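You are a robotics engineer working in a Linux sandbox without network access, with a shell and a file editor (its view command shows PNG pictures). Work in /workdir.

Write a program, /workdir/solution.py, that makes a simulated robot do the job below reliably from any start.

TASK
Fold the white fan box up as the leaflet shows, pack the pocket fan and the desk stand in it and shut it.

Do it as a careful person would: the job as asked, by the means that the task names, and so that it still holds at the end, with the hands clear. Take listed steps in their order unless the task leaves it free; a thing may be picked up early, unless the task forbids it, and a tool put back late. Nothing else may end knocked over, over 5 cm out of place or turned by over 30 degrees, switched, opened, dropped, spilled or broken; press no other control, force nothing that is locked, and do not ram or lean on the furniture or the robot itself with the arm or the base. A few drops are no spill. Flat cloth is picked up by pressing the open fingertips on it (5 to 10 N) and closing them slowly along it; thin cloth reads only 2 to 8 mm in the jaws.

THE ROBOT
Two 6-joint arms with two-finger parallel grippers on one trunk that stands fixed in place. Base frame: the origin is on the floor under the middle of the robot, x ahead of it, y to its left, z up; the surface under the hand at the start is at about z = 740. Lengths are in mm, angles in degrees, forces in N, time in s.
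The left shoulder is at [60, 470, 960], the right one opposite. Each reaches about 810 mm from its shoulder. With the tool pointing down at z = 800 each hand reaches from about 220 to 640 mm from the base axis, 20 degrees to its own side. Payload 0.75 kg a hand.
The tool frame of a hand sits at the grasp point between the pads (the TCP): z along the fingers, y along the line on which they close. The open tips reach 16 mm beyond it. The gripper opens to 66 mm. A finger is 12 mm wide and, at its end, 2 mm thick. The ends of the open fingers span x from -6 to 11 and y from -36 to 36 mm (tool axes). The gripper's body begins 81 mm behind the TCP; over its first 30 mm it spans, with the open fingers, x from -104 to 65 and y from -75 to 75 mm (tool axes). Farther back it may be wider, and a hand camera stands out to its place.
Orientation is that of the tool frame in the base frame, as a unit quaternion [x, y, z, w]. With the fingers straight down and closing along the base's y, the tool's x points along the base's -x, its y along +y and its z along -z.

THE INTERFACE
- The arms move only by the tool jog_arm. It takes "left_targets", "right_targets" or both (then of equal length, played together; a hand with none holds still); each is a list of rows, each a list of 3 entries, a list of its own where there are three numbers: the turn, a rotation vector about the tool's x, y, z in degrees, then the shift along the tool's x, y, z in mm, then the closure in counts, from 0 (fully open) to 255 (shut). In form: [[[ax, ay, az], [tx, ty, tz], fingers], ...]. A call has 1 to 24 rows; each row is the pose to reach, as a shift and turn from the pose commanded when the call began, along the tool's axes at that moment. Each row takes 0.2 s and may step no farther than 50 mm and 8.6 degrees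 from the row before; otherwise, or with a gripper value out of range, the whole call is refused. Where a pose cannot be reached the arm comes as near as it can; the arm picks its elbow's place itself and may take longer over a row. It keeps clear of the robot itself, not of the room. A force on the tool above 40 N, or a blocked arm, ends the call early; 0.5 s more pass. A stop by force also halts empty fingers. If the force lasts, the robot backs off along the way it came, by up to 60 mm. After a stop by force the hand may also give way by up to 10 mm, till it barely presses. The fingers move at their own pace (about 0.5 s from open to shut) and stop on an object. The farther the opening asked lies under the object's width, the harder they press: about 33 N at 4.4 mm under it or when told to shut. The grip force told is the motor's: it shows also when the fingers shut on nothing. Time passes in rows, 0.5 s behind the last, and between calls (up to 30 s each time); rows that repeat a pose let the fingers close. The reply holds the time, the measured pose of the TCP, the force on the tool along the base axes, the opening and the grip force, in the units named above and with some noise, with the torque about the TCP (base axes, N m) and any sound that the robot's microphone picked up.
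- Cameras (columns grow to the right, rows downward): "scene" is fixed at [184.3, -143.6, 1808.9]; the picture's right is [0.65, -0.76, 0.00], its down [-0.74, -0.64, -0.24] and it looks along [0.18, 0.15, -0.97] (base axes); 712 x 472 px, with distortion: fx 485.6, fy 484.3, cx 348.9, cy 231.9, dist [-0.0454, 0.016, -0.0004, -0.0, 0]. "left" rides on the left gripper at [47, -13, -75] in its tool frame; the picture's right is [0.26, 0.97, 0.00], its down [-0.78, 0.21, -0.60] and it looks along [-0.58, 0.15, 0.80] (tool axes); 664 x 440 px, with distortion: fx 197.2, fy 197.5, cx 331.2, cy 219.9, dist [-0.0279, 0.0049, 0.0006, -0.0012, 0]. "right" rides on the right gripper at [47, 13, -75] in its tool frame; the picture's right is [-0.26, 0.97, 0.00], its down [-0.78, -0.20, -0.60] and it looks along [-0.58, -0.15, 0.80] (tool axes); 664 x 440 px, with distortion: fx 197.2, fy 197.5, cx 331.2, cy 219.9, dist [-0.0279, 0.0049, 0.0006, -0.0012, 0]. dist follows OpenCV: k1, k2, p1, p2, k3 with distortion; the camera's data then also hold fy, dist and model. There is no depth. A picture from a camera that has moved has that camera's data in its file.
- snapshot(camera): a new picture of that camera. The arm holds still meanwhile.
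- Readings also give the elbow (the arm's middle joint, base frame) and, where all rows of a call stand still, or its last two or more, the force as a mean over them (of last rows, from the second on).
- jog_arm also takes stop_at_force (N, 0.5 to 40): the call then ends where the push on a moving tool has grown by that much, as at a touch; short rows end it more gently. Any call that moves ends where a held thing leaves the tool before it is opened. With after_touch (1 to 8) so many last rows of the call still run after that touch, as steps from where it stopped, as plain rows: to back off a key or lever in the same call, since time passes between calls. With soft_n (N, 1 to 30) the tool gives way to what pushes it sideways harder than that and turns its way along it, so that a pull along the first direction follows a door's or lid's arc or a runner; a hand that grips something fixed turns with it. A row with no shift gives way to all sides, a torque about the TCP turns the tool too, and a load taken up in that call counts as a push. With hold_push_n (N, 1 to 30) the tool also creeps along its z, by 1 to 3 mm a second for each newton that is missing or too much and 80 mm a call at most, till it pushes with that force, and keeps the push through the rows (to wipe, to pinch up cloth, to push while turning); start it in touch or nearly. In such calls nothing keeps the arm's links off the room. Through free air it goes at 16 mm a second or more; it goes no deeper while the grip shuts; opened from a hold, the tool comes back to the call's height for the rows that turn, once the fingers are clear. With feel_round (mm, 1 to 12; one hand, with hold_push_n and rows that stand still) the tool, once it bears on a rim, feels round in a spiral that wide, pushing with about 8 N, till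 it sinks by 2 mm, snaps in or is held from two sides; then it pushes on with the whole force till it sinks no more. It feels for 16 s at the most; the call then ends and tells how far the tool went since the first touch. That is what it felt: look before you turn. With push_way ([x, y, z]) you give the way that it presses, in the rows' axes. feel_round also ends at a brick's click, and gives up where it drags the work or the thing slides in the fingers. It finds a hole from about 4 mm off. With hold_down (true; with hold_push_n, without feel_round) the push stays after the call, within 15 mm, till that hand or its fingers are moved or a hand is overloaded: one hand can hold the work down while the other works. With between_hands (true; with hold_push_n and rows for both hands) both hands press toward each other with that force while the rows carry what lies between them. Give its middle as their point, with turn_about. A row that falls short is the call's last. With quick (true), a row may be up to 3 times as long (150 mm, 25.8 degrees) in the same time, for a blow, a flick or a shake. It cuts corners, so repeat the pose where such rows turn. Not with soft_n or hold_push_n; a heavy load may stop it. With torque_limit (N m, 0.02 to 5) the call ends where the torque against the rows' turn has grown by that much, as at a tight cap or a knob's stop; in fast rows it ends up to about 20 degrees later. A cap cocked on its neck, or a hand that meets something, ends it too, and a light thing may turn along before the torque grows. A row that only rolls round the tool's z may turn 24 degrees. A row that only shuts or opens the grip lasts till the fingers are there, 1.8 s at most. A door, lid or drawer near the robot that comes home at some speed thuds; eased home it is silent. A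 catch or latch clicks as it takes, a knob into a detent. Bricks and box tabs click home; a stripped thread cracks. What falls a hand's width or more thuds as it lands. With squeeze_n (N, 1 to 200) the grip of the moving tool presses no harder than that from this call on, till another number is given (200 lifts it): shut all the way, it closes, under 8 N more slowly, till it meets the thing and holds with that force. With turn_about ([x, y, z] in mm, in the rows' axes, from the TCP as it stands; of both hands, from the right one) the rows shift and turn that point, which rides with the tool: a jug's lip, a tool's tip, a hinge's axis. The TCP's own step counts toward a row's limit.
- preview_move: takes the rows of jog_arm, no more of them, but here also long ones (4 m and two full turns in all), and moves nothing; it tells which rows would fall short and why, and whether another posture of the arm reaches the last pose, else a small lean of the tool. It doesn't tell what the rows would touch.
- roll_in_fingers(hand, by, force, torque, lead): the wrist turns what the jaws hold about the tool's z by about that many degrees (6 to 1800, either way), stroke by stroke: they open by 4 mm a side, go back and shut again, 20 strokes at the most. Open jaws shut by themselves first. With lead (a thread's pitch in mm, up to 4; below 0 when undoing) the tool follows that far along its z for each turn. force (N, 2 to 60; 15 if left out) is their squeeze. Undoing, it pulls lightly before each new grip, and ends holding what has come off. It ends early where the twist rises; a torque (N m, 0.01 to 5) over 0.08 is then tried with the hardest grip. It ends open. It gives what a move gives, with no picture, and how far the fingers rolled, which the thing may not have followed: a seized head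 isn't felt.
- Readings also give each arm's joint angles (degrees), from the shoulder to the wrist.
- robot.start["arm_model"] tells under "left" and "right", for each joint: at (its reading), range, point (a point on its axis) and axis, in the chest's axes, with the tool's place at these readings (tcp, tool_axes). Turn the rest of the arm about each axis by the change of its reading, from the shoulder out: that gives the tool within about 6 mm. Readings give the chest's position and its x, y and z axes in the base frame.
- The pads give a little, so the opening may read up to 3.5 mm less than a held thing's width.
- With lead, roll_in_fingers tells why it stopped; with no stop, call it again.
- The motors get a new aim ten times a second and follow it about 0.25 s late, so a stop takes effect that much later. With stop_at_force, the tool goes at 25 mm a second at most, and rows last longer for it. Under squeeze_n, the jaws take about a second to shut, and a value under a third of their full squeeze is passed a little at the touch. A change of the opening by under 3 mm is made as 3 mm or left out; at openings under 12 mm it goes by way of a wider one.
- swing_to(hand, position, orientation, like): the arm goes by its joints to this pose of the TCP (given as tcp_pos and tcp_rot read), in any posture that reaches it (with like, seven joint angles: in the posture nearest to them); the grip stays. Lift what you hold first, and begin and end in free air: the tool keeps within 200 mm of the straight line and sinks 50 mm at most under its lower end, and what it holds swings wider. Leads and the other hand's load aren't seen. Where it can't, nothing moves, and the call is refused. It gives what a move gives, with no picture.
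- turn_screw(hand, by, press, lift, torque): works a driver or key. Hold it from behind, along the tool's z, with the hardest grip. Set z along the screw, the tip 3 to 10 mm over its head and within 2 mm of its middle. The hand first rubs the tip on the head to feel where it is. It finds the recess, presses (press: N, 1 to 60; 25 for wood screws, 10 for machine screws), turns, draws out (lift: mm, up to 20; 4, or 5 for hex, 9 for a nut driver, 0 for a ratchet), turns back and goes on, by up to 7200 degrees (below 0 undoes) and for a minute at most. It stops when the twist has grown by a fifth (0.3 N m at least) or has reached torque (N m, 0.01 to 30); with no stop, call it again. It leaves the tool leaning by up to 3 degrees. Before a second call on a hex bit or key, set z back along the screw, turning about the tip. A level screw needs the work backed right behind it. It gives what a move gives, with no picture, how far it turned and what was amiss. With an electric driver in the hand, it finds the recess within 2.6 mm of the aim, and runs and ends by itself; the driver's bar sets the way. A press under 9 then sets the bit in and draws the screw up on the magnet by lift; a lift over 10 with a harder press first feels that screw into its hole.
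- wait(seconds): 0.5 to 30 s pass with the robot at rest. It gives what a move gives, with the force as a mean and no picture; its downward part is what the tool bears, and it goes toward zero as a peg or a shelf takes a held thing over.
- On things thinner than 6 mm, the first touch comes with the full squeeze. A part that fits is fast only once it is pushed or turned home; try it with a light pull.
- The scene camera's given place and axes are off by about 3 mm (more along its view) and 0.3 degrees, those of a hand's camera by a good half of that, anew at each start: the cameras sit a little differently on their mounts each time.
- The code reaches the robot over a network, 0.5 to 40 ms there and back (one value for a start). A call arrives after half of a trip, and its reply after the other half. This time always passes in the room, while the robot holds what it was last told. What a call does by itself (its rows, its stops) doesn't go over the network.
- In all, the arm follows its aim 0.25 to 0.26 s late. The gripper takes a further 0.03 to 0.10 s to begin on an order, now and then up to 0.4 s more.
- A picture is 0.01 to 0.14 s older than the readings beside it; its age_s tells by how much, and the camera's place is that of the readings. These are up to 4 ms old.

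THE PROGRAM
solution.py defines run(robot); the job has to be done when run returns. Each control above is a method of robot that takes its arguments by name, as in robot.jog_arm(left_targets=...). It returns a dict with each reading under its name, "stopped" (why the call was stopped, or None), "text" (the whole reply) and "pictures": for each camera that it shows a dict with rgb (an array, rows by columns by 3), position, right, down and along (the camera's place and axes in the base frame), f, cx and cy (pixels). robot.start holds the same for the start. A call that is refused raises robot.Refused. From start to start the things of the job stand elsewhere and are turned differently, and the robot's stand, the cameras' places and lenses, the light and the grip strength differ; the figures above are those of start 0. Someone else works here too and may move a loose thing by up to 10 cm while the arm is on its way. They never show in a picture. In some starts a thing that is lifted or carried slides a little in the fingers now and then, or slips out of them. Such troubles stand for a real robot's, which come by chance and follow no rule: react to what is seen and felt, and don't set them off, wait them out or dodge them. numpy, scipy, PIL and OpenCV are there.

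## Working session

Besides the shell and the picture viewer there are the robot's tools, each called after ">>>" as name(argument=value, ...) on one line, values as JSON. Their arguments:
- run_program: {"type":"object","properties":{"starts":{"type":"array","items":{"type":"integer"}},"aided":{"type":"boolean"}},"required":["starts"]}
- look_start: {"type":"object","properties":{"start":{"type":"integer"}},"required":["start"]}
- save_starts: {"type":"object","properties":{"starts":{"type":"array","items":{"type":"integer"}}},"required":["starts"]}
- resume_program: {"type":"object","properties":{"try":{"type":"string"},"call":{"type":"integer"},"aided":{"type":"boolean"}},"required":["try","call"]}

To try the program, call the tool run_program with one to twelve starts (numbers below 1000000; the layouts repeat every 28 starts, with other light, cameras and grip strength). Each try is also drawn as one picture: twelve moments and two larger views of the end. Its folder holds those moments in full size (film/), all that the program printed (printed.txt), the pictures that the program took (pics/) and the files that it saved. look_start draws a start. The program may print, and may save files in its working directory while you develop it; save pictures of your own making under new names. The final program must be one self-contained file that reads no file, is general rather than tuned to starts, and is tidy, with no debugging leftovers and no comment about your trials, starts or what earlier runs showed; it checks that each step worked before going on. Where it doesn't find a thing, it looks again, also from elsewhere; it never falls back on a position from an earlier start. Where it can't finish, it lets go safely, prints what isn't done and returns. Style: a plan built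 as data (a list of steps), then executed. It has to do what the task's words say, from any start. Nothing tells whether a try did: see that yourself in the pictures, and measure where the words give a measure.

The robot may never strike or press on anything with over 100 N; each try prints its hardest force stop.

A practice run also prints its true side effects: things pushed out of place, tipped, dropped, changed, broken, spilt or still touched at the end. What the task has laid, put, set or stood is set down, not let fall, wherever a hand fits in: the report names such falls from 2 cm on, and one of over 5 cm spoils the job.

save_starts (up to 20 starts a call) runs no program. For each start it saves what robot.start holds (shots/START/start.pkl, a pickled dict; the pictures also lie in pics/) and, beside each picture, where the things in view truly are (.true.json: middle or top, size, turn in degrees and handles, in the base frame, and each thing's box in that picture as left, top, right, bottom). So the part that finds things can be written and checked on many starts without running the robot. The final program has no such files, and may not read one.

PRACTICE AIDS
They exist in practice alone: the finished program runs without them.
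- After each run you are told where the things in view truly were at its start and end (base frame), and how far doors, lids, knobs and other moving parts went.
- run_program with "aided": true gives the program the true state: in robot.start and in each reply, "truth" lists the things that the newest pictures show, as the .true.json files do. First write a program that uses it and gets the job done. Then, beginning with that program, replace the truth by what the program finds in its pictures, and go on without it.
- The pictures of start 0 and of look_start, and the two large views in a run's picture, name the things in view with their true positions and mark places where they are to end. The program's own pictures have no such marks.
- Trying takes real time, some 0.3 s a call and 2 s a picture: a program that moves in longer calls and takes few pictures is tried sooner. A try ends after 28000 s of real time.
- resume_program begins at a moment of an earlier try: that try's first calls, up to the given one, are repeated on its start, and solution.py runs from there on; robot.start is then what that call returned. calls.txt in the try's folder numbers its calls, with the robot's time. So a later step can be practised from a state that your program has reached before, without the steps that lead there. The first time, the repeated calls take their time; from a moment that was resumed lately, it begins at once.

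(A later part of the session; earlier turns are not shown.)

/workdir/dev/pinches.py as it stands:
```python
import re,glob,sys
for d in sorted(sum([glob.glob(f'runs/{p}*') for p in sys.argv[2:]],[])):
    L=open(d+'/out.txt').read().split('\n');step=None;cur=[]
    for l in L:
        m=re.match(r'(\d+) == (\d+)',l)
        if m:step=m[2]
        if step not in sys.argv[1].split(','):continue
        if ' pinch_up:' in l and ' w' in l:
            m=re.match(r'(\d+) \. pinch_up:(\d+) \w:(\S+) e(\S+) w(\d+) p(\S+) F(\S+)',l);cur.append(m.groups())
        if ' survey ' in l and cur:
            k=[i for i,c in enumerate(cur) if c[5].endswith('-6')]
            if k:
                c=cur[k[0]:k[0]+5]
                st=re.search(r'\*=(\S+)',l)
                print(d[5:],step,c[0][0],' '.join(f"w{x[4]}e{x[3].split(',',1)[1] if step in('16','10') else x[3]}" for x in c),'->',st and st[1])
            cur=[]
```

```bash
cd /workdir; cat src/p4_arms.py
```

```text
# ---------------------------------------------------------------- arms

JOINTS = [0, 1, 3, 4, 5, 6]
TIP, TIP_HALF, OPEN = pose([3.4, 0, 16.35]), 5, 66
DOWN = np.diag([-1., 1, -1])
# Per joint: degrees of sag and of unread flex per N m of weight, degrees of friction, N m per degree.
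SAG, FLEX = np.array([0, .114, .125, .6, .2, .8]), np.array([0, 0, 0, 0, .45, 0])
FRICTION, STIFFNESS = np.array([.03, .88, .5, .17, .26, .15]), np.array([3, 4.4, 4, .85, 2.5, .6])

Aim = namedtuple('Aim', 'pose width push', defaults=(None, None, None))


class Slipped(Trouble):
    """What the jaws held has left them."""


def attitude(facing, lean=0, tilt=0):
    """A hand whose fingers point down and, by lean, toward facing; its jaws close across that way."""
    return turn([0, 0, facing]) @ turn([tilt, 0, 0]) @ turn([0, -lean, 0]) @ DOWN


def finger_at(point, R, finger=0, width=OPEN):
    """The pose that puts the lowest corner of one fingertip (+1 or -1 along the tool's y) at point."""
    return pose(point - R[:, 1] * finger * width / 2 + R[:, 0] * TIP_HALF * np.clip(8 * R[2, 0], -1, 1), R)


def pushing(x, y, z):
    return Aim(push=(x, y, z))


class Arm:
    """One arm: where its fingertips truly are, and which orders take them to a pose with a push."""

    def __init__(self, name, start):
        model, chest = start['arm_model'][name], np.array(start['chest position'])
        self.name, self.zero, self.limits = name, np.array(model['at'])[JOINTS], np.array(model['range'])[JOINTS]
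        self.points, self.axes = np.array(model['point'])[JOINTS] + chest, normed(np.array(model['axis'])[JOINTS])
        self.home = pose(model['tcp'] + chest, Rotation.from_matrix(np.array(model['tool_axes']).T).as_matrix())
        tool = pose(start[name + '_tcp_pos'], Rotation.from_quat(start[name + '_tcp_rot']).as_matrix())
        self.mount, self.mount_error = inv(tool) @ camera_pose(start['pictures'][name]), np.eye(4)
        self.offsets, self.bias, self.closure = np.zeros(6), np.zeros((2, 6)), 0
        self.read(start)
        self.let_be()

    def read(self, reply):
        angles = np.array(reply[self.name + '_joint angles'])[JOINTS]
        T, J = self.jacobian(angles)
        miss = reply[self.name + '_tcp_pos'] - T[:3, 3]
        self.angles = angles + J[:3].T @ np.linalg.solve(J[:3] @ J[:3].T + 2.7 * np.eye(3), miss)
        self.width, self.grip_force = reply[self.name + '_grip_width'], reply[self.name + '_gripper_force']

    def let_be(self, ordered=None):
        """Takes the place where the arm stands as its aim."""
        self.aim, self.way, self.push = self.angles, np.zeros(6), np.zeros(3)
        self.ordered = self.order() if ordered is None else ordered

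    def chain(self, angles):
        M, points, axes = np.eye(4), [], []
        for point, axis, angle in zip(self.points, self.axes, angles - self.zero):
            points.append(apply(M, point))
            axes.append(M[:3, :3] @ axis)
            R = turn(axis * angle)
            M = M @ pose(point - R @ point, R)
        return M @ self.home, np.array(points), np.array(axes)

    def jacobian(self, angles):
        T, points, axes = self.chain(angles)
        return T, np.r_[np.radians(np.cross(axes, T[:3, 3] - points)).T, axes.T]

    def torques(self, angles, push=(0, 0, 0)):
        """The torques on the joints from the arm's weight and for a push of the fingertips."""
        T, p, axes = self.chain(angles)
        centres = np.array([(p[1] + p[2]) / 2, .4 * p[2] + .6 * p[3], (p[3] + p[4]) / 2, (p[4] + p[5]) / 2,
                            apply(T, [-15, 0, -95])])
        borne = np.triu(np.ones((6, 6)))[:, 1:] * [.8, .75, .4, .1, .8]
        levers = borne @ centres - borne.sum(1)[:, None] * p
        return ((axes * np.cross(levers, [0, 0, -9.81])).sum(1) / 1000,
                (axes * np.cross((T @ TIP)[:3, 3] - p, push)).sum(1) / 1000)

    def errors(self, angles):
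        return self.offsets + FLEX * self.torques(angles)[0]

    def tip(self, angles=None):
        angles = self.angles if angles is None else angles
        return self.chain(angles + self.errors(angles))[0] @ TIP

    def eye(self, angles=None):
        return self.tip(angles) @ inv(TIP) @ self.mount @ self.mount_error

    def lag(self):
        return (self.tip(self.aim) - self.tip())[:3, 3]

    def solve(self, tip, angles):
        """The joint readings that put the fingertips at a pose, in the posture of the readings given."""
        goal, scale = tip @ inv(TIP), np.array([1, 1, 1, 3.5, 3.5, 3.5])
        for _ in range(40):
            T, J = self.jacobian(angles + self.errors(angles))
            miss, J = gap(goal, T) * scale, J * scale[:, None]
            if np.abs(miss).max() < .05:
                break
            step = np.linalg.solve(J.T @ J + .008 * np.eye(6), J.T @ miss)
            angles = np.clip(angles + step * min(1, 23 / np.abs(step).max()), *(self.limits + (2.5, -2.5)).T)
        if np.linalg.norm(miss) > 1 or angles[2] < 14:
            raise Trouble(f'the {self.name} arm cannot reach {tip[:3, 3].round()}')
        return angles

    def stretch(self, tips):
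        """By how many degrees the shoulder or the elbow gets too near its end at these poses."""
        try:
            angles = np.array([self.solve(tip, self.aim) for tip in tips])
        except Trouble:
            return np.inf
        return max(0, angles[:, 1].max() - 64.5, 21 - angles[:, 2].min())

    def order(self):
        """The tool pose to order so that the soft joints come to rest at their aim."""
        weight, push = self.torques(self.aim, self.push)
        bias = np.where(self.way > 0, *self.bias) * np.abs(self.way)
        return self.chain(self.aim + FRICTION * self.way - SAG * weight + bias + push / STIFFNESS)[0]

    def plan(self, aims, frame, step, swing):
        """Rows (order, closure) that lead through aims given in frame; the last becomes the arm's aim."""
        rows, here, closure = [], self.tip(self.aim), self.closure
        for aim in aims:
            aim = aim if isinstance(aim, Aim) else Aim(aim)
            there = here if aim.pose is None else frame @ aim.pose
            closures = closure, closure if aim.width is None else 255 * (1 - aim.width / OPEN)
            pushes = self.push, self.push if aim.push is None else frame[:3, :3] @ aim.push
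            count = parts_for(here, there, step, swing)
            for t in np.arange(1, count + 1) / count:
                angles = self.solve(blend(here, there, t), self.aim)
                self.way = np.clip(self.way + (angles - self.aim) / .06, -1, 1)
                self.aim, self.push = angles, (1 - t) * pushes[0] + t * pushes[1]
                rows.append((self.order(), (1 - t) * closures[0] + t * closures[1]))
            here, closure = there, closures[1]
        return rows


def parts_for(A, B, step, swing):
    d = gap(B, A)
    return max(1, int(np.ceil(max(np.linalg.norm(d[:3]) / step, np.linalg.norm(d[3:]) / swing))))


def row_for(move, closure):
    return [turn_of(move[:3, :3]).tolist(), move[:3, 3].tolist(), int(round(closure))]


class Hands:
    """Moves both arms. Poses and pushes are given in the box frame unless another is named."""

    def __init__(self, robot):
        self.robot, self.box, self.clicks = robot, level(0, 0, 0), 0
        self.arms = {hand: Arm(hand, robot.start) for hand in HANDS}

    def call(self, control, **arguments):
        try:
            reply = getattr(self.robot, control)(**arguments)
        except self.robot.Refused as refusal:
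            raise Trouble(f'{control} was refused: {refusal}') from refusal
        if 'left_tcp_pos' in reply:
            for arm in self.arms.values():
                arm.read(reply)
        self.clicks += sum(line.count('click') for line in reply['text'].split('\n') if 'heard' in line)
        return reply

    def wait(self, seconds):
        self.call('wait', seconds=seconds)

    def swing(self, hand, tip):
        """Goes by the joints to a pose in the base frame; from then on the arm's order is known exactly."""
        arm = self.arms[hand]
        angles = arm.solve(tip, arm.angles)
        tool = arm.chain(angles)[0]
        self.call('swing_to', hand=hand, position=tool[:3, 3].tolist(), like=np.insert(angles, 2, 0).tolist(),
                  orientation=Rotation.from_matrix(tool[:3, :3]).as_quat().tolist())
        arm.let_be(tool)

    def play(self, rows, **options):
        """Sends each hand's rows, split into steps and calls of the size that the robot takes."""
        rows = {hand: [(self.arms[hand].ordered, self.arms[hand].closure)] + own for hand, own in rows.items()}
        fine = []
        for before, after in zip(zip(*rows.values()), list(zip(*rows.values()))[1:]):
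            count = max(parts_for(a[0], b[0], 48, 8.4) for a, b in zip(before, after))
            fine += [[(blend(a[0], b[0], (k + 1) / count), b[1]) for a, b in zip(before, after)] for k in range(count)]
        for part in np.array_split(np.arange(len(fine)), int(np.ceil(len(fine) / 24))):
            orders = {}
            for i, hand in enumerate(rows):
                arm = self.arms[hand]
                orders[hand] = [arm.ordered] + [fine[k][i][0] for k in part]
                options[hand + '_targets'] = [row_for(inv(arm.ordered) @ fine[k][i][0], fine[k][i][1]) for k in part]
                arm.ordered, arm.closure = fine[part[-1]][i]
            self.check_played(self.call('jog_arm', **options), orders)

    def check_played(self, reply, orders):
        """Raises if a call ended early, after noting which order each arm is left with."""
        shortfalls = re.findall(r'(left|right) hand out of reach.*?\(row (\d+).*?short by ([\d.]+) mm and ([\d.]+)', reply['text'])
        if not reply['stopped'] and not shortfalls:
            return
        standing = {hand: arm.ordered for hand, arm in self.arms.items()}
        for _, row, *_ in shortfalls:
            standing.update({hand: own[int(row)] for hand, own in orders.items()})
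        for hand, row, *short in shortfalls:
            wanted, before = orders[hand][int(row)], orders[hand][int(row) - 1]
            whole = np.linalg.norm(gap(wanted, before).reshape(2, 3), axis=1)
            standing[hand] = blend(wanted, before, min(1, (np.array(short, float) / (whole + .1)).max()))
        for hand, arm in self.arms.items():
            arm.let_be(None if reply['stopped'] else standing[hand])
        reason = str(reply['stopped'] or 'a pose was out of reach')
        raise (Slipped if 'left the tool' in reason else Trouble)(reason)

    def go(self, frame=None, step=30, swing=7, rest=0, squeeze=None, **paths):
        frame = self.box if frame is None else frame
        rows = {hand: self.arms[hand].plan(aims, frame, step, swing) for hand, aims in paths.items()}
        count = max(map(len, rows.values())) + rest
        self.play({hand: own + own[-1:] * (count - len(own)) for hand, own in rows.items()},
                  **({'squeeze_n': squeeze} if squeeze else {}))

    def grip(self, hand, width, squeeze=200, rest=3):
        self.go(rest=rest, squeeze=squeeze, **{hand: [Aim(width=width)]})

    def follow(self, most, step=5, **paths):
        """Goes through aims one at a time and adds up to most N (or so many per hand and axis) against the lag."""
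        trims = {hand: np.zeros(3) for hand in paths}
        for aims in zip(*paths.values()):
            self.go(step=step, **{hand: [aim._replace(push=aim.push + trims[hand])] for hand, aim in zip(paths, aims)})
            for hand in paths:
                limit = np.array(most[hand] if isinstance(most, dict) else most)
                trims[hand] = np.clip(trims[hand] + .3 * self.arms[hand].lag() @ self.box[:3, :3], -limit, limit)

    def press_on(self, hand, most, tries=4):
        """Pushes harder the way the hand is pushing, with most N at most, till it has got to its aim."""
        arm = self.arms[hand]
        way = normed(arm.push)
        for _ in range(tries):
            lag, force = way @ arm.lag(), way @ arm.push
            more = np.clip(.5 * lag, .3 - force, most - force)
            if abs(lag) < 1 or abs(more) < .2:
                return
            arm.push = arm.push + more * way
            if lag > 0:
                arm.way = np.sign(np.round(arm.solve(pose(3 * way) @ arm.tip(arm.aim), arm.aim) - arm.aim, 1))
            self.play({hand: [(arm.order(), arm.closure)]})

    def settle(self, hand):
        """Takes a hand in free air to within a millimetre of its aim and learns its joints' friction."""
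        arm = self.arms[hand]
        for _ in range(3):
            if np.linalg.norm(arm.lag()) < 1:
                return
            miss = arm.aim - arm.angles
            arm.bias = np.clip(arm.bias + .6 * miss * [arm.way > .9, arm.way < -.9], -.5, .5)
            arm.way = np.sign(miss) * (np.abs(miss) > .07)
            self.play({hand: [(arm.order(), arm.closure)]})

    def aimed(self, hand):
        arm = self.arms[hand]
        return inv(self.box) @ arm.tip(arm.aim)

    def risen(self, hand, height):
        T = self.aimed(hand)
        T[2, 3] = max(T[2, 3], height)
        return T

    def lift_off(self, *hands, height=110):
        self.go(step=12, **{hand: [pushing(0, 0, 0), self.risen(hand, 25), self.risen(hand, height)] for hand in hands})

    def can_pass(self, hand, tips):
        """Whether an arm reaches these poses in the base frame without stretching or meeting the robot itself."""
        arm = self.arms[hand]
        if arm.stretch(tips):
            return False
        rows = [row_for(inv(arm.ordered) @ arm.chain(arm.solve(tip, arm.aim))[0], 0) for tip in tips]
        return 'fall short' not in self.call('preview_move', **{hand + '_targets': rows})['text']

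    def lean_for(self, hand, least, poses_at, frame=None):
        """The lean, from least on if that will do, with which the arm stretches least for poses_at(lean)."""
        frame, leans = self.box if frame is None else frame, least + np.r_[span(0, 35, 5), -5, -10]
        return min(leans, key=lambda lean: self.arms[hand].stretch(frame @ T for T in poses_at(lean)))
```

```bash
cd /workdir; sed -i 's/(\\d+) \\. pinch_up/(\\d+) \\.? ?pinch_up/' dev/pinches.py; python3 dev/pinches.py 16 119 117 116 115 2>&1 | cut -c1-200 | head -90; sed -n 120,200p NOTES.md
```

```text
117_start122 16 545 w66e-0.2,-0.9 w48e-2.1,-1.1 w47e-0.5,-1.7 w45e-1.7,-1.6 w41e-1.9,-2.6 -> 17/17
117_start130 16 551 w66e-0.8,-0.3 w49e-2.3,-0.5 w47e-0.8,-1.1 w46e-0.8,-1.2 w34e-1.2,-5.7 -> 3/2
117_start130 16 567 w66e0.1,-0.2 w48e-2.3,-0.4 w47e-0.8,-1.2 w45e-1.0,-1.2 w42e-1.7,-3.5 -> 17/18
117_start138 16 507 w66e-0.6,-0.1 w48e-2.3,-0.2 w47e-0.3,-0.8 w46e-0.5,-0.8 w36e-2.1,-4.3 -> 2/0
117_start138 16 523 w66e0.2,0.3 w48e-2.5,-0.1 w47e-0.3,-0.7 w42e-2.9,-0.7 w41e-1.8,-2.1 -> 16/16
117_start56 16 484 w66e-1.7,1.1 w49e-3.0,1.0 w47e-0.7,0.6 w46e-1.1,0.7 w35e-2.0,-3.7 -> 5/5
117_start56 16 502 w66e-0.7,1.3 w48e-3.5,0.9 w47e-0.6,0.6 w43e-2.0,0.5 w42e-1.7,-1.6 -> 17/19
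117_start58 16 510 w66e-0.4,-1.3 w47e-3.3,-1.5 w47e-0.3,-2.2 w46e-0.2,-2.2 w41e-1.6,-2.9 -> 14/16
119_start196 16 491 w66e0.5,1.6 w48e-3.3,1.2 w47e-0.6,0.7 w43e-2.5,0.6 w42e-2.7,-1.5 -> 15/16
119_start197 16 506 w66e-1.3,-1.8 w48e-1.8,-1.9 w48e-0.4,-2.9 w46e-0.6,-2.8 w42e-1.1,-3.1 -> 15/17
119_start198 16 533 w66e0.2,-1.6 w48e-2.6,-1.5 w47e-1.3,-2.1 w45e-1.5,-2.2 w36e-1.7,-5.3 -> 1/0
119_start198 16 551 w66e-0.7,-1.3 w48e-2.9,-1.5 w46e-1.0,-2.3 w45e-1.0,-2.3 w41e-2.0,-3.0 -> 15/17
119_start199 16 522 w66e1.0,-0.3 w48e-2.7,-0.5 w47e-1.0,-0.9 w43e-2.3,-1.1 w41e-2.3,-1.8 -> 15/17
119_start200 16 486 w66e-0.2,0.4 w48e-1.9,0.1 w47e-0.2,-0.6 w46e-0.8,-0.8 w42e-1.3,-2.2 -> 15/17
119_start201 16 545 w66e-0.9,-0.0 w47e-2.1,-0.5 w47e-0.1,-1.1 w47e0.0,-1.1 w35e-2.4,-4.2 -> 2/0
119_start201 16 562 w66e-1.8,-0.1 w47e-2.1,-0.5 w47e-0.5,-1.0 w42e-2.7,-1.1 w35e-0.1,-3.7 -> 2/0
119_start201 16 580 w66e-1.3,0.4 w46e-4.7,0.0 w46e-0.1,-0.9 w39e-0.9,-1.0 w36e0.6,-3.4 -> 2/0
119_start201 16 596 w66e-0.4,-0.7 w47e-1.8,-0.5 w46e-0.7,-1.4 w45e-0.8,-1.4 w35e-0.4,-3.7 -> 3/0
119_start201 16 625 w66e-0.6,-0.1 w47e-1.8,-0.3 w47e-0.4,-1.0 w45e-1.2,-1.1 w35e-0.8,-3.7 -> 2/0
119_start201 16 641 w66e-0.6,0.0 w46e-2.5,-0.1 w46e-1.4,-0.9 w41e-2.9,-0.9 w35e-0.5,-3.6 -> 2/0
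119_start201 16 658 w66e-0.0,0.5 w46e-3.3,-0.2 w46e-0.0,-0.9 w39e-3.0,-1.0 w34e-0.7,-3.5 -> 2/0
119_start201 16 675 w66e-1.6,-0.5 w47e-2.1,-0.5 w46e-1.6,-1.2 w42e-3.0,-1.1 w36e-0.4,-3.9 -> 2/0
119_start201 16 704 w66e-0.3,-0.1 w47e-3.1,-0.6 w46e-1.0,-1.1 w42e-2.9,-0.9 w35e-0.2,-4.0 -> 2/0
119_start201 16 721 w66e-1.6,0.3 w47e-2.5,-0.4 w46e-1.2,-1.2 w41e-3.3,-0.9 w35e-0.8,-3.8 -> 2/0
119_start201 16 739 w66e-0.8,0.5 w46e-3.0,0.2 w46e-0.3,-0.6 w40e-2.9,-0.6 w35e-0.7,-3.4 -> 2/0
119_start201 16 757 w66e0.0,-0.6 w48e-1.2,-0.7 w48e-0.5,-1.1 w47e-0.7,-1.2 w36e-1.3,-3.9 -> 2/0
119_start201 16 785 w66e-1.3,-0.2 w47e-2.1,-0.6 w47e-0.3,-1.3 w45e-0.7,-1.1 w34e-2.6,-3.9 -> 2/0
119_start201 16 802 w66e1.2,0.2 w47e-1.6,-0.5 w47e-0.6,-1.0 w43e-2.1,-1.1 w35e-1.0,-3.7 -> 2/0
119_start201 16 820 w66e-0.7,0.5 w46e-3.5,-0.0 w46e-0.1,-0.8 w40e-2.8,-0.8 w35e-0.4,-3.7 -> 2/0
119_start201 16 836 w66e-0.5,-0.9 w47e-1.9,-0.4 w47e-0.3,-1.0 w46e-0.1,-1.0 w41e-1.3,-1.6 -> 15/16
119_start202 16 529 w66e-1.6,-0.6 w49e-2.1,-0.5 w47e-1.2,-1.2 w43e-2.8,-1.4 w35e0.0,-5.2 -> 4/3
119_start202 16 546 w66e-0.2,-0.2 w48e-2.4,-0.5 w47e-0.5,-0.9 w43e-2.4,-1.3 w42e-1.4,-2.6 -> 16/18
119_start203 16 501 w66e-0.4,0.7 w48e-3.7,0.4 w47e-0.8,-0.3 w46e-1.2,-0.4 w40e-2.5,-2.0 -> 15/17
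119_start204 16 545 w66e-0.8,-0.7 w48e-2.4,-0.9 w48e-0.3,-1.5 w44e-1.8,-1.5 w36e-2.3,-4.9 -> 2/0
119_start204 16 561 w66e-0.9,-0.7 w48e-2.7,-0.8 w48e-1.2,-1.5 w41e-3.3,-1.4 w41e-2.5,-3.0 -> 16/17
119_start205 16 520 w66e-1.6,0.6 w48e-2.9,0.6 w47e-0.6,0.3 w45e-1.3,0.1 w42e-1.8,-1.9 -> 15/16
```

```bash
cd /workdir; cat dev/go; cat dev/harness.py; cat solution.py; cat dev/sub.py
```

```text
#!/bin/bash
# dev/go ARGS : thin solution; prints the call number for resume
cd /workdir
printf "import sys; sys.path.insert(0,'/workdir/dev')\nimport harness\ndef run(robot): harness.main(robot, $1)\n" > solution.py
python3 - "$1" <<'P'
import sys,glob,pickle
sys.path.insert(0,'/workdir/dev')
a=eval('dict('+sys.argv[1]+')')
import newlib;newlib.load()
if a.get('resume'):
    for r in a['resume'].split():
        for f in sorted(glob.glob(f"/workdir/runs/{r}*/state{a['first']}.pkl")):print(f.split('/')[-2],pickle.load(open(f,'rb'))['n'])
P
"""Dev wrapper: runs src/p*.py with logging, saved states and pictures."""
import sys,os,traceback;sys.path.insert(0,'/workdir/dev')
from newlib import *
class Proxy:
    def __init__(s,robot,n=0):
        s.robot=robot;s.start=robot.start;s.Refused=robot.Refused;s.n=n;s.out=open('out.txt','a',buffering=1);s.job=None;s.truth={};s.seen={};s.log=[];s.tags=[]
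        s.note(robot.start)
    def say(s,*a):print(s.n,*a,file=s.out)
    def note(s,r):
        for t in r.get('truth') or []:s.truth[t['name']]=t
    def __getattr__(s,k):
        def f(**a):
            try:r=getattr(s.robot,k)(**a)
            except s.Refused as e:s.say('!! refused',k,str(e)[:200]);raise
            s.n+=1;s.note(r);s.last=r
            for l in r['text'].split('\n'):
                if not l.startswith(('left_','right_','time','chest','left joints','right joints','taken','stops so')) and l.strip():s.say('>>',l[:200])
            return r
        return f
    def tline(s):
        tr=list(s.truth.values());o=[];b=s.truth.get('white fan box')
        if not b:return ''
        o.append('| %d,%d,%d,%d'%(*b['centre'],truth_of(tr,'white fan box')[2])+(f" tilt{b['tilt']}" if b['tilt'] else ''))
        for n,a in truth_folds(tr).items():
            if abs(a-s.seen.get(n,0))>=1.5:o.append(f'{short(n)}={a:.0f}');s.seen[n]=a
        for n in('pocket fan','desk stand'):
            if n in s.truth:
                c=np.array(s.truth[n]['centre'])
                if np.abs(c-s.seen.get(n,0)).max()>3:o.append(f"{n.split()[1]}@{c.astype(int)}{s.truth[n]['yaw']:.0f}"+(f" tilt{s.truth[n]['tilt']}" if s.truth[n]['tilt'] else ''));s.seen[n]=c
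        return ' '.join(o)
def instrument(m,P):
    f=lambda x,p=0:','.join(f'{v:.{p}f}' for v in x)
    def where():
        st=[x for x in traceback.extract_stack() if '/src/p' in x.filename and x.filename.split('/')[-1][1] in '567' and x.name not in('go','press','<lambda>','<listcomp>')]
        return f'{st[-1].name}:{st[-1].lineno}' if st else ''
    call=m.Hands.call
    def call2(s,control,**a):
        r=call(s,control,**a)
        if control not in('snapshot','preview_move'):
            I=m.inv(s.box);hs=[h for h in m.HANDS if h+'_targets' in a or a.get('hand')==h]
            P.say('.',where(),*[f"{h[0]}:{f((I@s.arms[h].tip())[:3,3],1)} e{f(-I[:3,:3]@s.arms[h].lag(),1)} w{s.arms[h].width:.0f} p{f(I[:3,:3]@s.arms[h].push)} F{f(I[:3,:3]@r[h+'_ft_force'])}" for h in hs],P.tline())
        return r
    m.Hands.call=call2
    snap=m.Job.snap
    def snap2(s,c):
        v=snap(s,c);p=dict(v.picture);p['rgb']=cv2.imencode('.png',p['rgb'])[1]
        os.makedirs('shots',exist_ok=True)
        pickle.dump(dict(n=P.n,cam=c,pic=p,eye=v.eye,cast=s.casts[c][(len(s.casts[c])-1)//2],box=s.box,folds=dict(s.folds),truth=list(P.truth.values()),where=where(),angles={h:a.angles for h,a in s.arms.items()},places=dict(s.places)),open(f'shots/{P.n:04d}.pkl','wb'))
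        return v
    m.Job.snap=snap2
    def fits(name):
        g=getattr(m,name)
        def h(*a,**k):
            r=g(*a,**k);P.fit=r;return r
        setattr(m,name,h)
    fits('fit_card')
    def wrap(name):
        g=getattr(m.Job,name)
        def h(s,*a,**k):
            B=s.box
            try:return g(s,*a,**k)
            finally:
                tr=list(P.truth.values());tb=truth_of(tr,'white fan box');tf=truth_folds(tr);ch=list(a[0]) if name=='survey' and a else ['back','lid','flap'] if name=='watch' else []
                P.say(name,a[0] if name!='survey' else '',f(m.place_of(s.box),1),'d',f(m.place_of(m.inv(B)@s.box),1),f'n{P.fit.found} s{P.fit.share:.2f}','err '+f(m.place_of(s.box)-tb,1) if tb is not None else '',
                      *([f"{short(n)}{'*'*(n in ch)}={v:.0f}"+(f'/{tf[n]:.0f}' if n in tf else '') for n,v in s.folds.items() if n in ch or abs(v-tf.get(n,v))>3] if name!='glance' else []))
        setattr(m.Job,name,h)
    wrap('survey');wrap('glance');wrap('watch')
    ft=m.find_thing
    def ft2(v,n,c,p):
        r=ft(v,n,c,p);t=truth_of(list(P.truth.values()),{'fan':'pocket fan','stand':'desk stand'}[n]);P.say('find',n,c[0],len(v),f'{r[0]:.2f}',f(r[1]),'' if t is None else 'true '+f(t));return r
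    m.find_thing=ft2
    fs=m.find_stand_on_card
    def fs2(v,p):
        r=fs(v,p);t=truth_of(list(P.truth.values()),'desk stand');P.say('find stand ring',len(v),f'{r[0]:.2f}',f(r[1]),'' if t is None else 'true '+f(t));return r
    m.find_stand_on_card=fs2
    cal=m.Job.calibrate
    def cal2(s,x):
        r=cal(s,x);P.say('cal',r,*[f(a.offsets,1) for a in s.arms.values()]);return r
    m.Job.calibrate=cal2
    ti=m.Trouble.__init__
    def ti2(s,*a):
        ti(s,*a)
        if not any(x.name=='stretch' for x in traceback.extract_stack()):P.say('!! trouble',where(),*a)
    m.Trouble.__init__=ti2
def main(robot,resume=None,first=0,last=99,exp=None):
    m=load();n=0
    os.system('cat /workdir/src/p*.py > program.py')
    if resume:
        here=os.path.basename(os.getcwd());k=here.split('_start')[-1] if '_start' in here else ''
        fs=[f for r in resume.split() for f in glob.glob(f'/workdir/runs/{r}*/state{first}.pkl')]
        sts=[pickle.load(open(f,'rb')) for f in fs]
        near=lambda st:sum(np.abs(st['job']['arms'][h].angles-np.array(robot.start[h+'_joint angles'])[m.JOINTS]).sum() for h in m.HANDS)
        st=min(sts,key=near);n=st['n'];assert exp or near(st)<3,near(st)
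    P=Proxy(robot,n);instrument(m,P)
    if resume:job=m.Job.__new__(m.Job);job.__dict__.update(st['job']);job.robot=P;job.__dict__.setdefault('seen',dict(job.folds));P.truth={**st['truth'],**P.truth}
    else:job=m.Job(P)
    def keep(k):pickle.dump(dict(n=P.n,truth=P.truth,job={a:b for a,b in job.__dict__.items() if a!='robot'}),open(f'state{k}.pkl','wb'))
    try:
        if exp:return exp(m,job,P)
        for k,step in list(enumerate(m.PLAN))[first:last+1]:
            keep(k);P.say(f'== {k} {step.what}');amiss=m.carry_out(job,step)
            if amiss:P.say('!! FAILED',amiss);break
        else:keep(k+1);P.say('== DONE')
        if last==99:m.let_go(job)
    except Exception:P.say('!! CRASH',traceback.format_exc()[-900:])
import sys; sys.path.insert(0,'/workdir/dev')
import harness
def run(robot): harness.main(robot, )
import glob
def sub(k,a,b):
    f=glob.glob(f'/workdir/src/p{k}*.py')[0];s=open(f).read();assert s.count(a)==1,(f,s.count(a),a);open(f,'w').write(s.replace(a,b))
```

```bash
cd /workdir; for s in 2 3 10 14 15; do echo "step $s"; python3 dev/pinches.py $s 119 117 2>&1 | awk '{print $1, $NF}' | tr '\n' ';' | sed 's/11[79]_start//g'; echo; done; cat src/p7_plan.py; cat src/p5_job.py
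```

```text
step 2
122 15/14;130 6/5;130 16/15;134 12/10;138 15/15;56 13/12;58 14/12;196 15/14;197 14/14;198 15/13;199 15/14;200 14/13;201 14/14;202 0/0;202 15/14;203 15/14;204 15/14;205 15/14;
step 3
122 14/14;130 14/14;134 17/14;138 14/14;56 16/14;58 14/14;196 15/14;197 15/14;198 14/14;199 15/14;200 16/14;201 15/14;202 14/14;203 14/14;204 14/14;205 15/14;
step 10
122 17/18;130 17/18;134 15/18;138 16/18;56 17/19;58 17/19;196 17/19;197 17/19;198 16/18;199 17/18;200 16/18;201 17/18;202 17/18;203 17/18;204 17/18;205 15/18;
step 14
122 16/17;130 17/17;138 17/16;56 15/16;58 13/14;196 17/17;197 17/17;198 17/17;199 17/17;200 16/17;201 14/15;202 17/17;203 17/17;204 15/16;205 16/17;
step 15
122 16/17;130 17/17;138 17/17;56 17/17;58 17/17;196 17/18;197 18/18;198 17/17;199 17/18;200 18/17;201 18/17;202 17/17;203 17/18;204 18/17;205 16/17;
# ---------------------------------------------------------------- the plan

# wanted: the least angle that each hinge is to keep; a step is tried again till they do, and may at last miss by slack.
Step = namedtuple('Step', 'what action station wanted slack check', defaults=(None, {}, 0, None))


def hinge_step(what, action, station, name, least, slack, **options):
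    return Step(what.format(name), partial(action, name=name, **options), station, {name: least}, slack)


PLAN = [
    Step('find the blank, the fan and the stand', get_bearings),
    Step('make room for the blank', make_room),
    hinge_step('fold the {} up', fold_panel, FAR, 'far side', 85, 4),
    hinge_step('fold the {} up', fold_panel, NEAR, 'near side', 85, 4),
    *[hinge_step('fold the {} in', fold_ear, MIDDLE, name, 78, 6, peak=150) for name in EARS[:2]],
    *[hinge_step('fold the {} in', fold_ear, MIDDLE, name, 85, 5, peak=159) for name in EARS[2:]],
    *[hinge_step('square the {}', square_side, FRONT, name, 84, 3) for name in ('far side', 'near side')],
    hinge_step('lift the {} wall', fold_panel, FRONT, 'inner', 22, 4),
    Step('fold the front wall up', raise_front, FRONT, {'front': 35}, 5),
    Step('crease the inner wall', crease_inner, FRONT, {'front': 35, 'inner': 46}, 6),
    Step('roll the inner wall over till its tabs click', roll_front, FRONT, {'front': 85, 'rim': 85, 'inner': 85}),
    hinge_step('fold the {} in', fold_panel, FRONT, 'far wing', 89, 3),
    hinge_step('fold the {} in', fold_panel, TURNED, 'near wing', 89, 3),
    hinge_step('crease the {}', fold_panel, FREE, 'flap', 52, 10, bend=wring_over, enough=11),
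    Step('pack the fan', pack_fan, FREE),
    Step('pack the stand', pack_stand, FREE),
    Step('lift the back wall', raise_back, FREE, {'back': 16}, 4),
    Step('shut the lid', shut_lid, FREE, {'back': 80, 'lid': 80}, check=lid_is_home)]
TRIES = 4


def let_go(job):
    """Takes the load off both hands, opens them, draws them back and parks them."""
    def relax(hand):
        arm = job.arms[hand]
        return [pushing(0, 0, 0)] + [Aim(width=OPEN if arm.grip_force > 1 or arm.width > 10 else None)] * 5

    def draw_back(hand):
        return [job.aimed(hand) @ pose([0, 0, -np.clip(130 - job.aimed(hand)[2, 3], 0, 80)])]

    for path in (relax, draw_back, lambda hand: [job.risen(hand, 170)]):
        for hands in (HANDS, HANDS[:1], HANDS[1:]):
            with suppress(Trouble):
                job.go(step=12, squeeze=200, **{hand: path(hand) for hand in hands})
                if hands == HANDS:
                    break
    for hand in HANDS:
        with suppress(Trouble):
            job.swing(hand, PARKED[hand])


def as_wanted(job, step, slack=0):
    return all(job.folds[name] >= least - slack for name, least in step.wanted.items()) and (not step.check or step.check(job))


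def carry_out(job, step):
    """Does a step and looks at the outcome, again if need be; returns what is amiss in the end."""
    amiss, behind = None, 270 if any(BLANK.hangs_on(name, 'back') for name in step.wanted) else 110
    for job.attempt in range(TRIES):
        try:
            if amiss and job.calibrated:
                job.survey(step.wanted, behind=behind)
            if step.wanted and as_wanted(job, step):
                return None
            if step.station:
                bring_to(job, step.station)
            step.action(job)
            job.survey(step.wanted, behind=behind)
            if as_wanted(job, step, step.slack * (job.attempt > 1)):
                return None
            amiss = ', '.join(f'the {name} stands at {job.folds[name]:.0f} degrees' for name in step.wanted)
        except (Trouble, np.linalg.LinAlgError) as trouble:
            amiss = str(trouble)
            let_go(job)
    return amiss


def run(robot):
    job = Job(robot)
    for number, step in enumerate(PLAN):
        amiss = carry_out(job, step)
        if amiss:
            print(f'Could not {step.what}: {amiss}.')
            print('Not done: ' + '; '.join(later.what for later in PLAN[number:]) + '.')
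            break
    else:
        print('The box is folded, packed and shut.')
    let_go(job)
# ---------------------------------------------------------------- what is known of the work

PARKED = {hand: pose([310, SIDE[hand] * 400, TABLE + 230], attitude(-15 * SIDE[hand], 12)) for hand in HANDS}
# Poses of the left hand (x, y, height, facing, lean, roll) from which its camera sees the flat blank.
CALIBRATION_POSES = [(330, 200, 130, -90, 0, 0), (400, 160, 90, -50, 20, 30), (330, 60, 130, -90, 20, -50),
                     (440, 40, 110, -45, 35, -30), (320, -30, 110, -80, 30, 40), (300, 120, 90, -120, 10, 0)]
# Poses of the left hand (x, y, facing) from which its camera sees its half of the table.
LOOKOUTS = [(310, 400, -15), (450, 380, 0), (400, 300, -80), (400, 480, -90)]


class Job(Hands):
    """The hands with what the cameras have shown: the box's place and folds, the fan and the stand."""

    def __init__(self, robot):
        super().__init__(robot)
        self.folds, self.fixed, self.peaks = dict.fromkeys(BLANK.hinges, 0.), {'rim'}, {}
        self.seen, self.places, self.packed_fan, self.first_x, self.attempt = dict(self.folds), {}, None, None, 0
        self.scene_error, self.calibrated = np.eye(4), False
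        self.casts = {camera: [colour_cast(picture)] for camera, picture in robot.start['pictures'].items()}

    def eye_of(self, camera, picture, angles=None):
        return camera_pose(picture) @ self.scene_error if camera == 'scene' else self.arms[camera].eye(angles)

    def snap(self, camera):
        picture = self.call('snapshot', camera=camera)['pictures'][camera]
        casts = self.casts[camera] = sorted(self.casts[camera] + [colour_cast(picture)], key=lambda cast: cast[0] / cast[2])
        return View(camera, picture, self.eye_of(camera, picture), casts[(len(casts) - 1) // 2])

    def fix(self, **folds):
        """Notes folds that a catch holds; they are not looked for again."""
        self.folds.update(folds)
        self.fixed.update(folds)

    def park(self):
        for hand in HANDS:
            self.swing(hand, PARKED[hand])

    def look_out(self, hand, k):
        x, y, facing = LOOKOUTS[k]
        self.go(np.eye(4), step=45, **{hand: [pose([x, SIDE[hand] * y, TABLE + 230], attitude(SIDE[hand] * facing, 12))]})
        return self.snap(hand)

    def calibrate(self, sightings):
        """Fits the joints' offsets and the cameras' errors to (view, joint readings) of the flat blank."""
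        box, seen = self.box, []
        for view, angles in sightings:
            view.eye = self.eye_of(view.camera, view.picture, angles)
            fit = fit_card([view], box, self.folds, [1e-3] * 3, {}, [(30, 30, 30, 10, 10, 10)], (40, 25, 15, 8, 4, 2.5, 2.5))
            if fit.found > 60 and fit.share > .55:
                spread = np.linalg.inv(fit.knowledge[-6:, -6:]) + np.diag([.4] * 3 + [.08] * 3) ** 2
                seen.append((view, angles, inv(box) @ fit.eyes[0], np.linalg.cholesky(np.linalg.inv(spread)).T))
        doubt = np.r_[50, 50, 20, 3, 3, 5, .3, .3, .3, [1, 1, 1, 2, 2, 2.5, .3, .3, .3, .2, .2, .2] * 2]

        def misfit(x):
            self.box, self.scene_error = box @ level(*x[:3], z=0), twist(x[3:9])
            for arm, own in zip(self.arms.values(), x[9:].reshape(2, 12)):
                arm.offsets, arm.mount_error = own[:6], twist(own[6:])
            return np.concatenate([x / doubt] + [
                weight @ gap(inv(self.box @ eye) @ self.eye_of(view.camera, view.picture, angles), np.eye(4))
                for view, angles, eye, weight in seen])

        solution = least_squares(misfit, np.zeros(len(doubt)), x_scale=doubt, loss='soft_l1', f_scale=3, max_nfev=12)
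        good = np.linalg.norm(misfit(solution.x)[len(doubt):].reshape(-1, 6), axis=1) < 10
        return all(sum(ok for ok, (view, *_) in zip(good, seen) if view.camera == hand) >= 5 for hand in HANDS)

    def best_reading(self, views, wanted):
        """Reads the views as expected; if that fits badly, also with less of the last change and the box elsewhere."""
        ears = {name: self.folds[name] for name in EARS if BLANK.panels[name].parent in wanted}
        bounds = {name: angle + 30 for name, angle in {**wanted, **ears}.items() if name not in self.fixed}
        fits = []
        for moved in (False, True):
            for part in (1, .5, 0) if bounds else (1,):
                folds = {**self.folds, **{name: part * self.folds[name] + (1 - part) * self.seen[name] for name in bounds}}
                fits.append(read_card(views, search_box(views, folds) if moved else self.box, folds, bounds, self.fixed))
                if fits[-1].share > .75:
                    return fits[-1]
        return max(fits, key=lambda fit: fit.found * fit.share)

    def survey(self, wanted=None, hands=HANDS, behind=110):
        """Looks at the box from the front and from behind, and finds it anew if it is not where it was."""
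        for last in (False, True):
            stand = level(*np.clip(place_of(self.box), (300, -120, -20), (440, 150, 20)))
            self.go(step=40, **{hand: [self.risen(hand, 150), Aim(inv(self.box) @ stand @ pose(
                [0, 110 if hand == 'left' else -behind, 170], attitude(-90 * SIDE[hand], 27)), OPEN)] for hand in hands})
            views = [self.snap(camera) for camera in ('scene', *hands)]
            fit = self.best_reading(views, wanted or {})
            shift = np.linalg.norm(gap(fit.box, self.box)[:2])
            if fit.share > .45 and fit.found > 100:
                self.box, self.folds, self.seen = fit.box, fit.folds, dict(fit.folds)
                if shift < 30 or last:
                    return views
        raise Trouble('the box does not look as it should')

    def glance(self, hand, held=False):
        """Corrects the box's place by the camera of a hand that is about to touch it."""
        view = self.snap(hand)
        fit = fit_card([view], self.box, self.folds, (6, 6, 2), {}, [(.5, .5, .5, .1, .1, .1)])
        if fit.share >= .45 and fit.found > 50:
            self.box = fit.box
        elif fit.share < .45 and fit.sought > 30 and not held:
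            fit = read_card([self.snap('scene'), view], self.box, self.folds, {}, self.fixed)
            if fit.share < .45 or np.linalg.norm(gap(fit.box, self.box)[:2]) > 12:
                raise Trouble('the box is no longer where it was')

    def watch(self, hand, *guesses):
        """Reads the box's place, the lid and the flap while the hands stay at work, from the likeliest guess at them."""
        views, eye_doubt = [self.snap('scene'), self.snap(hand)], [(1.5, 1.5, 2, .15, .15, .15), (.5, .5, .5, .1, .1, .1)]
        fits = [fit_card(views, self.box, {**self.folds, **guess}, (3, 3, 1), {'flap': 1, **dict.fromkeys(guess, 8)}, eye_doubt,
                         (25, 15, 8, 4, 2.5, 2.5)) for guess in guesses]
        fit = max(fits, key=lambda fit: fit.found * fit.share)
        if fit.share < .45:
            raise Trouble('the box does not look as it should')
        self.box, self.folds = fit.box, fit.folds

    def seek(self, name, views, places):
        """How well a thing shows at the best of the places, on the table or on the card, and that place."""
        card = apply(self.box, BLANK.footprint(self.folds)[0])
        on_card = cKDTree(card[:, :2]).query(places[:, :2])[0] < 25
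        finds = [find_thing(views, name, PURPLE, places)] if name == 'fan' else []
        if name == 'stand' and on_card.any():
            finds.append(find_stand_on_card(views, places[on_card]))
        if not on_card.all():
            finds.append(find_thing(views, name, THINGS[name].on_table, places[~on_card]))
        return max(finds, key=itemgetter(0))

    def locate(self, name, hand):
        """Finds the fan or the stand on the table, from more and more places till it shows well."""
        places, views = grid(span(170, 730, 10), span(-650, 650, 10), THINGS[name].turns), []
        for looker, k in [(looker, k) for looker in (hand, OTHER[hand]) for k in range(len(LOOKOUTS))]:
            views.append(self.look_out(looker, k))
            score, place = self.seek(name, views + ([] if k else [self.snap('scene')]), places)
            if score > THINGS[name].clear_score:
                self.places[name] = place
                return
        raise Trouble(f'the {name} was not found')

    def still_lies(self, name, hand, close=False):
        """Looks for a thing from a hand above it and notes its place; from close by, too little shows to refine that."""
        before = self.places[name]
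        near = before + grid(span(-130, 130, 10), span(-130, 130, 10), THINGS[name].turns)
        score, place = self.seek(name, [self.snap(hand)], near)
        shift = np.abs(outline_of(name, place) - outline_of(name, before)).max()
        if close and score > .35 and shift < 24:
            return True
        if score < THINGS[name].clear_score - .1:
            self.go(**{hand: [self.risen(hand, 150)]})
            self.locate(name, hand)
            return False
        self.places[name] = place
        return shift < 10


def get_bearings(job):
    """Finds the blank, calibrates both arms on it, and finds the fan and the stand."""
    job.park()
    scene = job.snap('scene')
    rough = search_box([scene] + [job.look_out(hand, 2) for hand in HANDS if job.attempt], job.folds)
    fit = read_card([scene], rough, job.folds, {})
    if fit.found < 50:
        raise Trouble('the blank was not found')
    job.box = fit.box
    job.first_x = job.first_x or job.box[0, 3]
    sightings = [(scene, None)]
    for hand in HANDS:
        arm, s, own = job.arms[hand], SIDE[hand], []
        for x, y, z, facing, lean, roll in CALIBRATION_POSES:
            position = [x, s * y + np.clip(job.box[1, 3] - 30, -150, 120) / 2, TABLE + z]
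            job.go(np.eye(4), step=45, **{hand: [pose(position, attitude(s * facing, lean) @ turn([0, 0, s * roll]))]})
            own.append((job.snap(hand), arm.angles))
        job.go(np.eye(4), step=45, **{hand: [PARKED[hand]]})
        arm.mount = fit_mount([view for view, _ in own], arm.mount)
        sightings += own
    if not (job.calibrate(sightings) or job.calibrate(sightings)):
        raise Trouble('the pictures of the blank do not agree')
    job.locate('fan', 'left')
    job.locate('stand', 'right')
    job.calibrated = True
```

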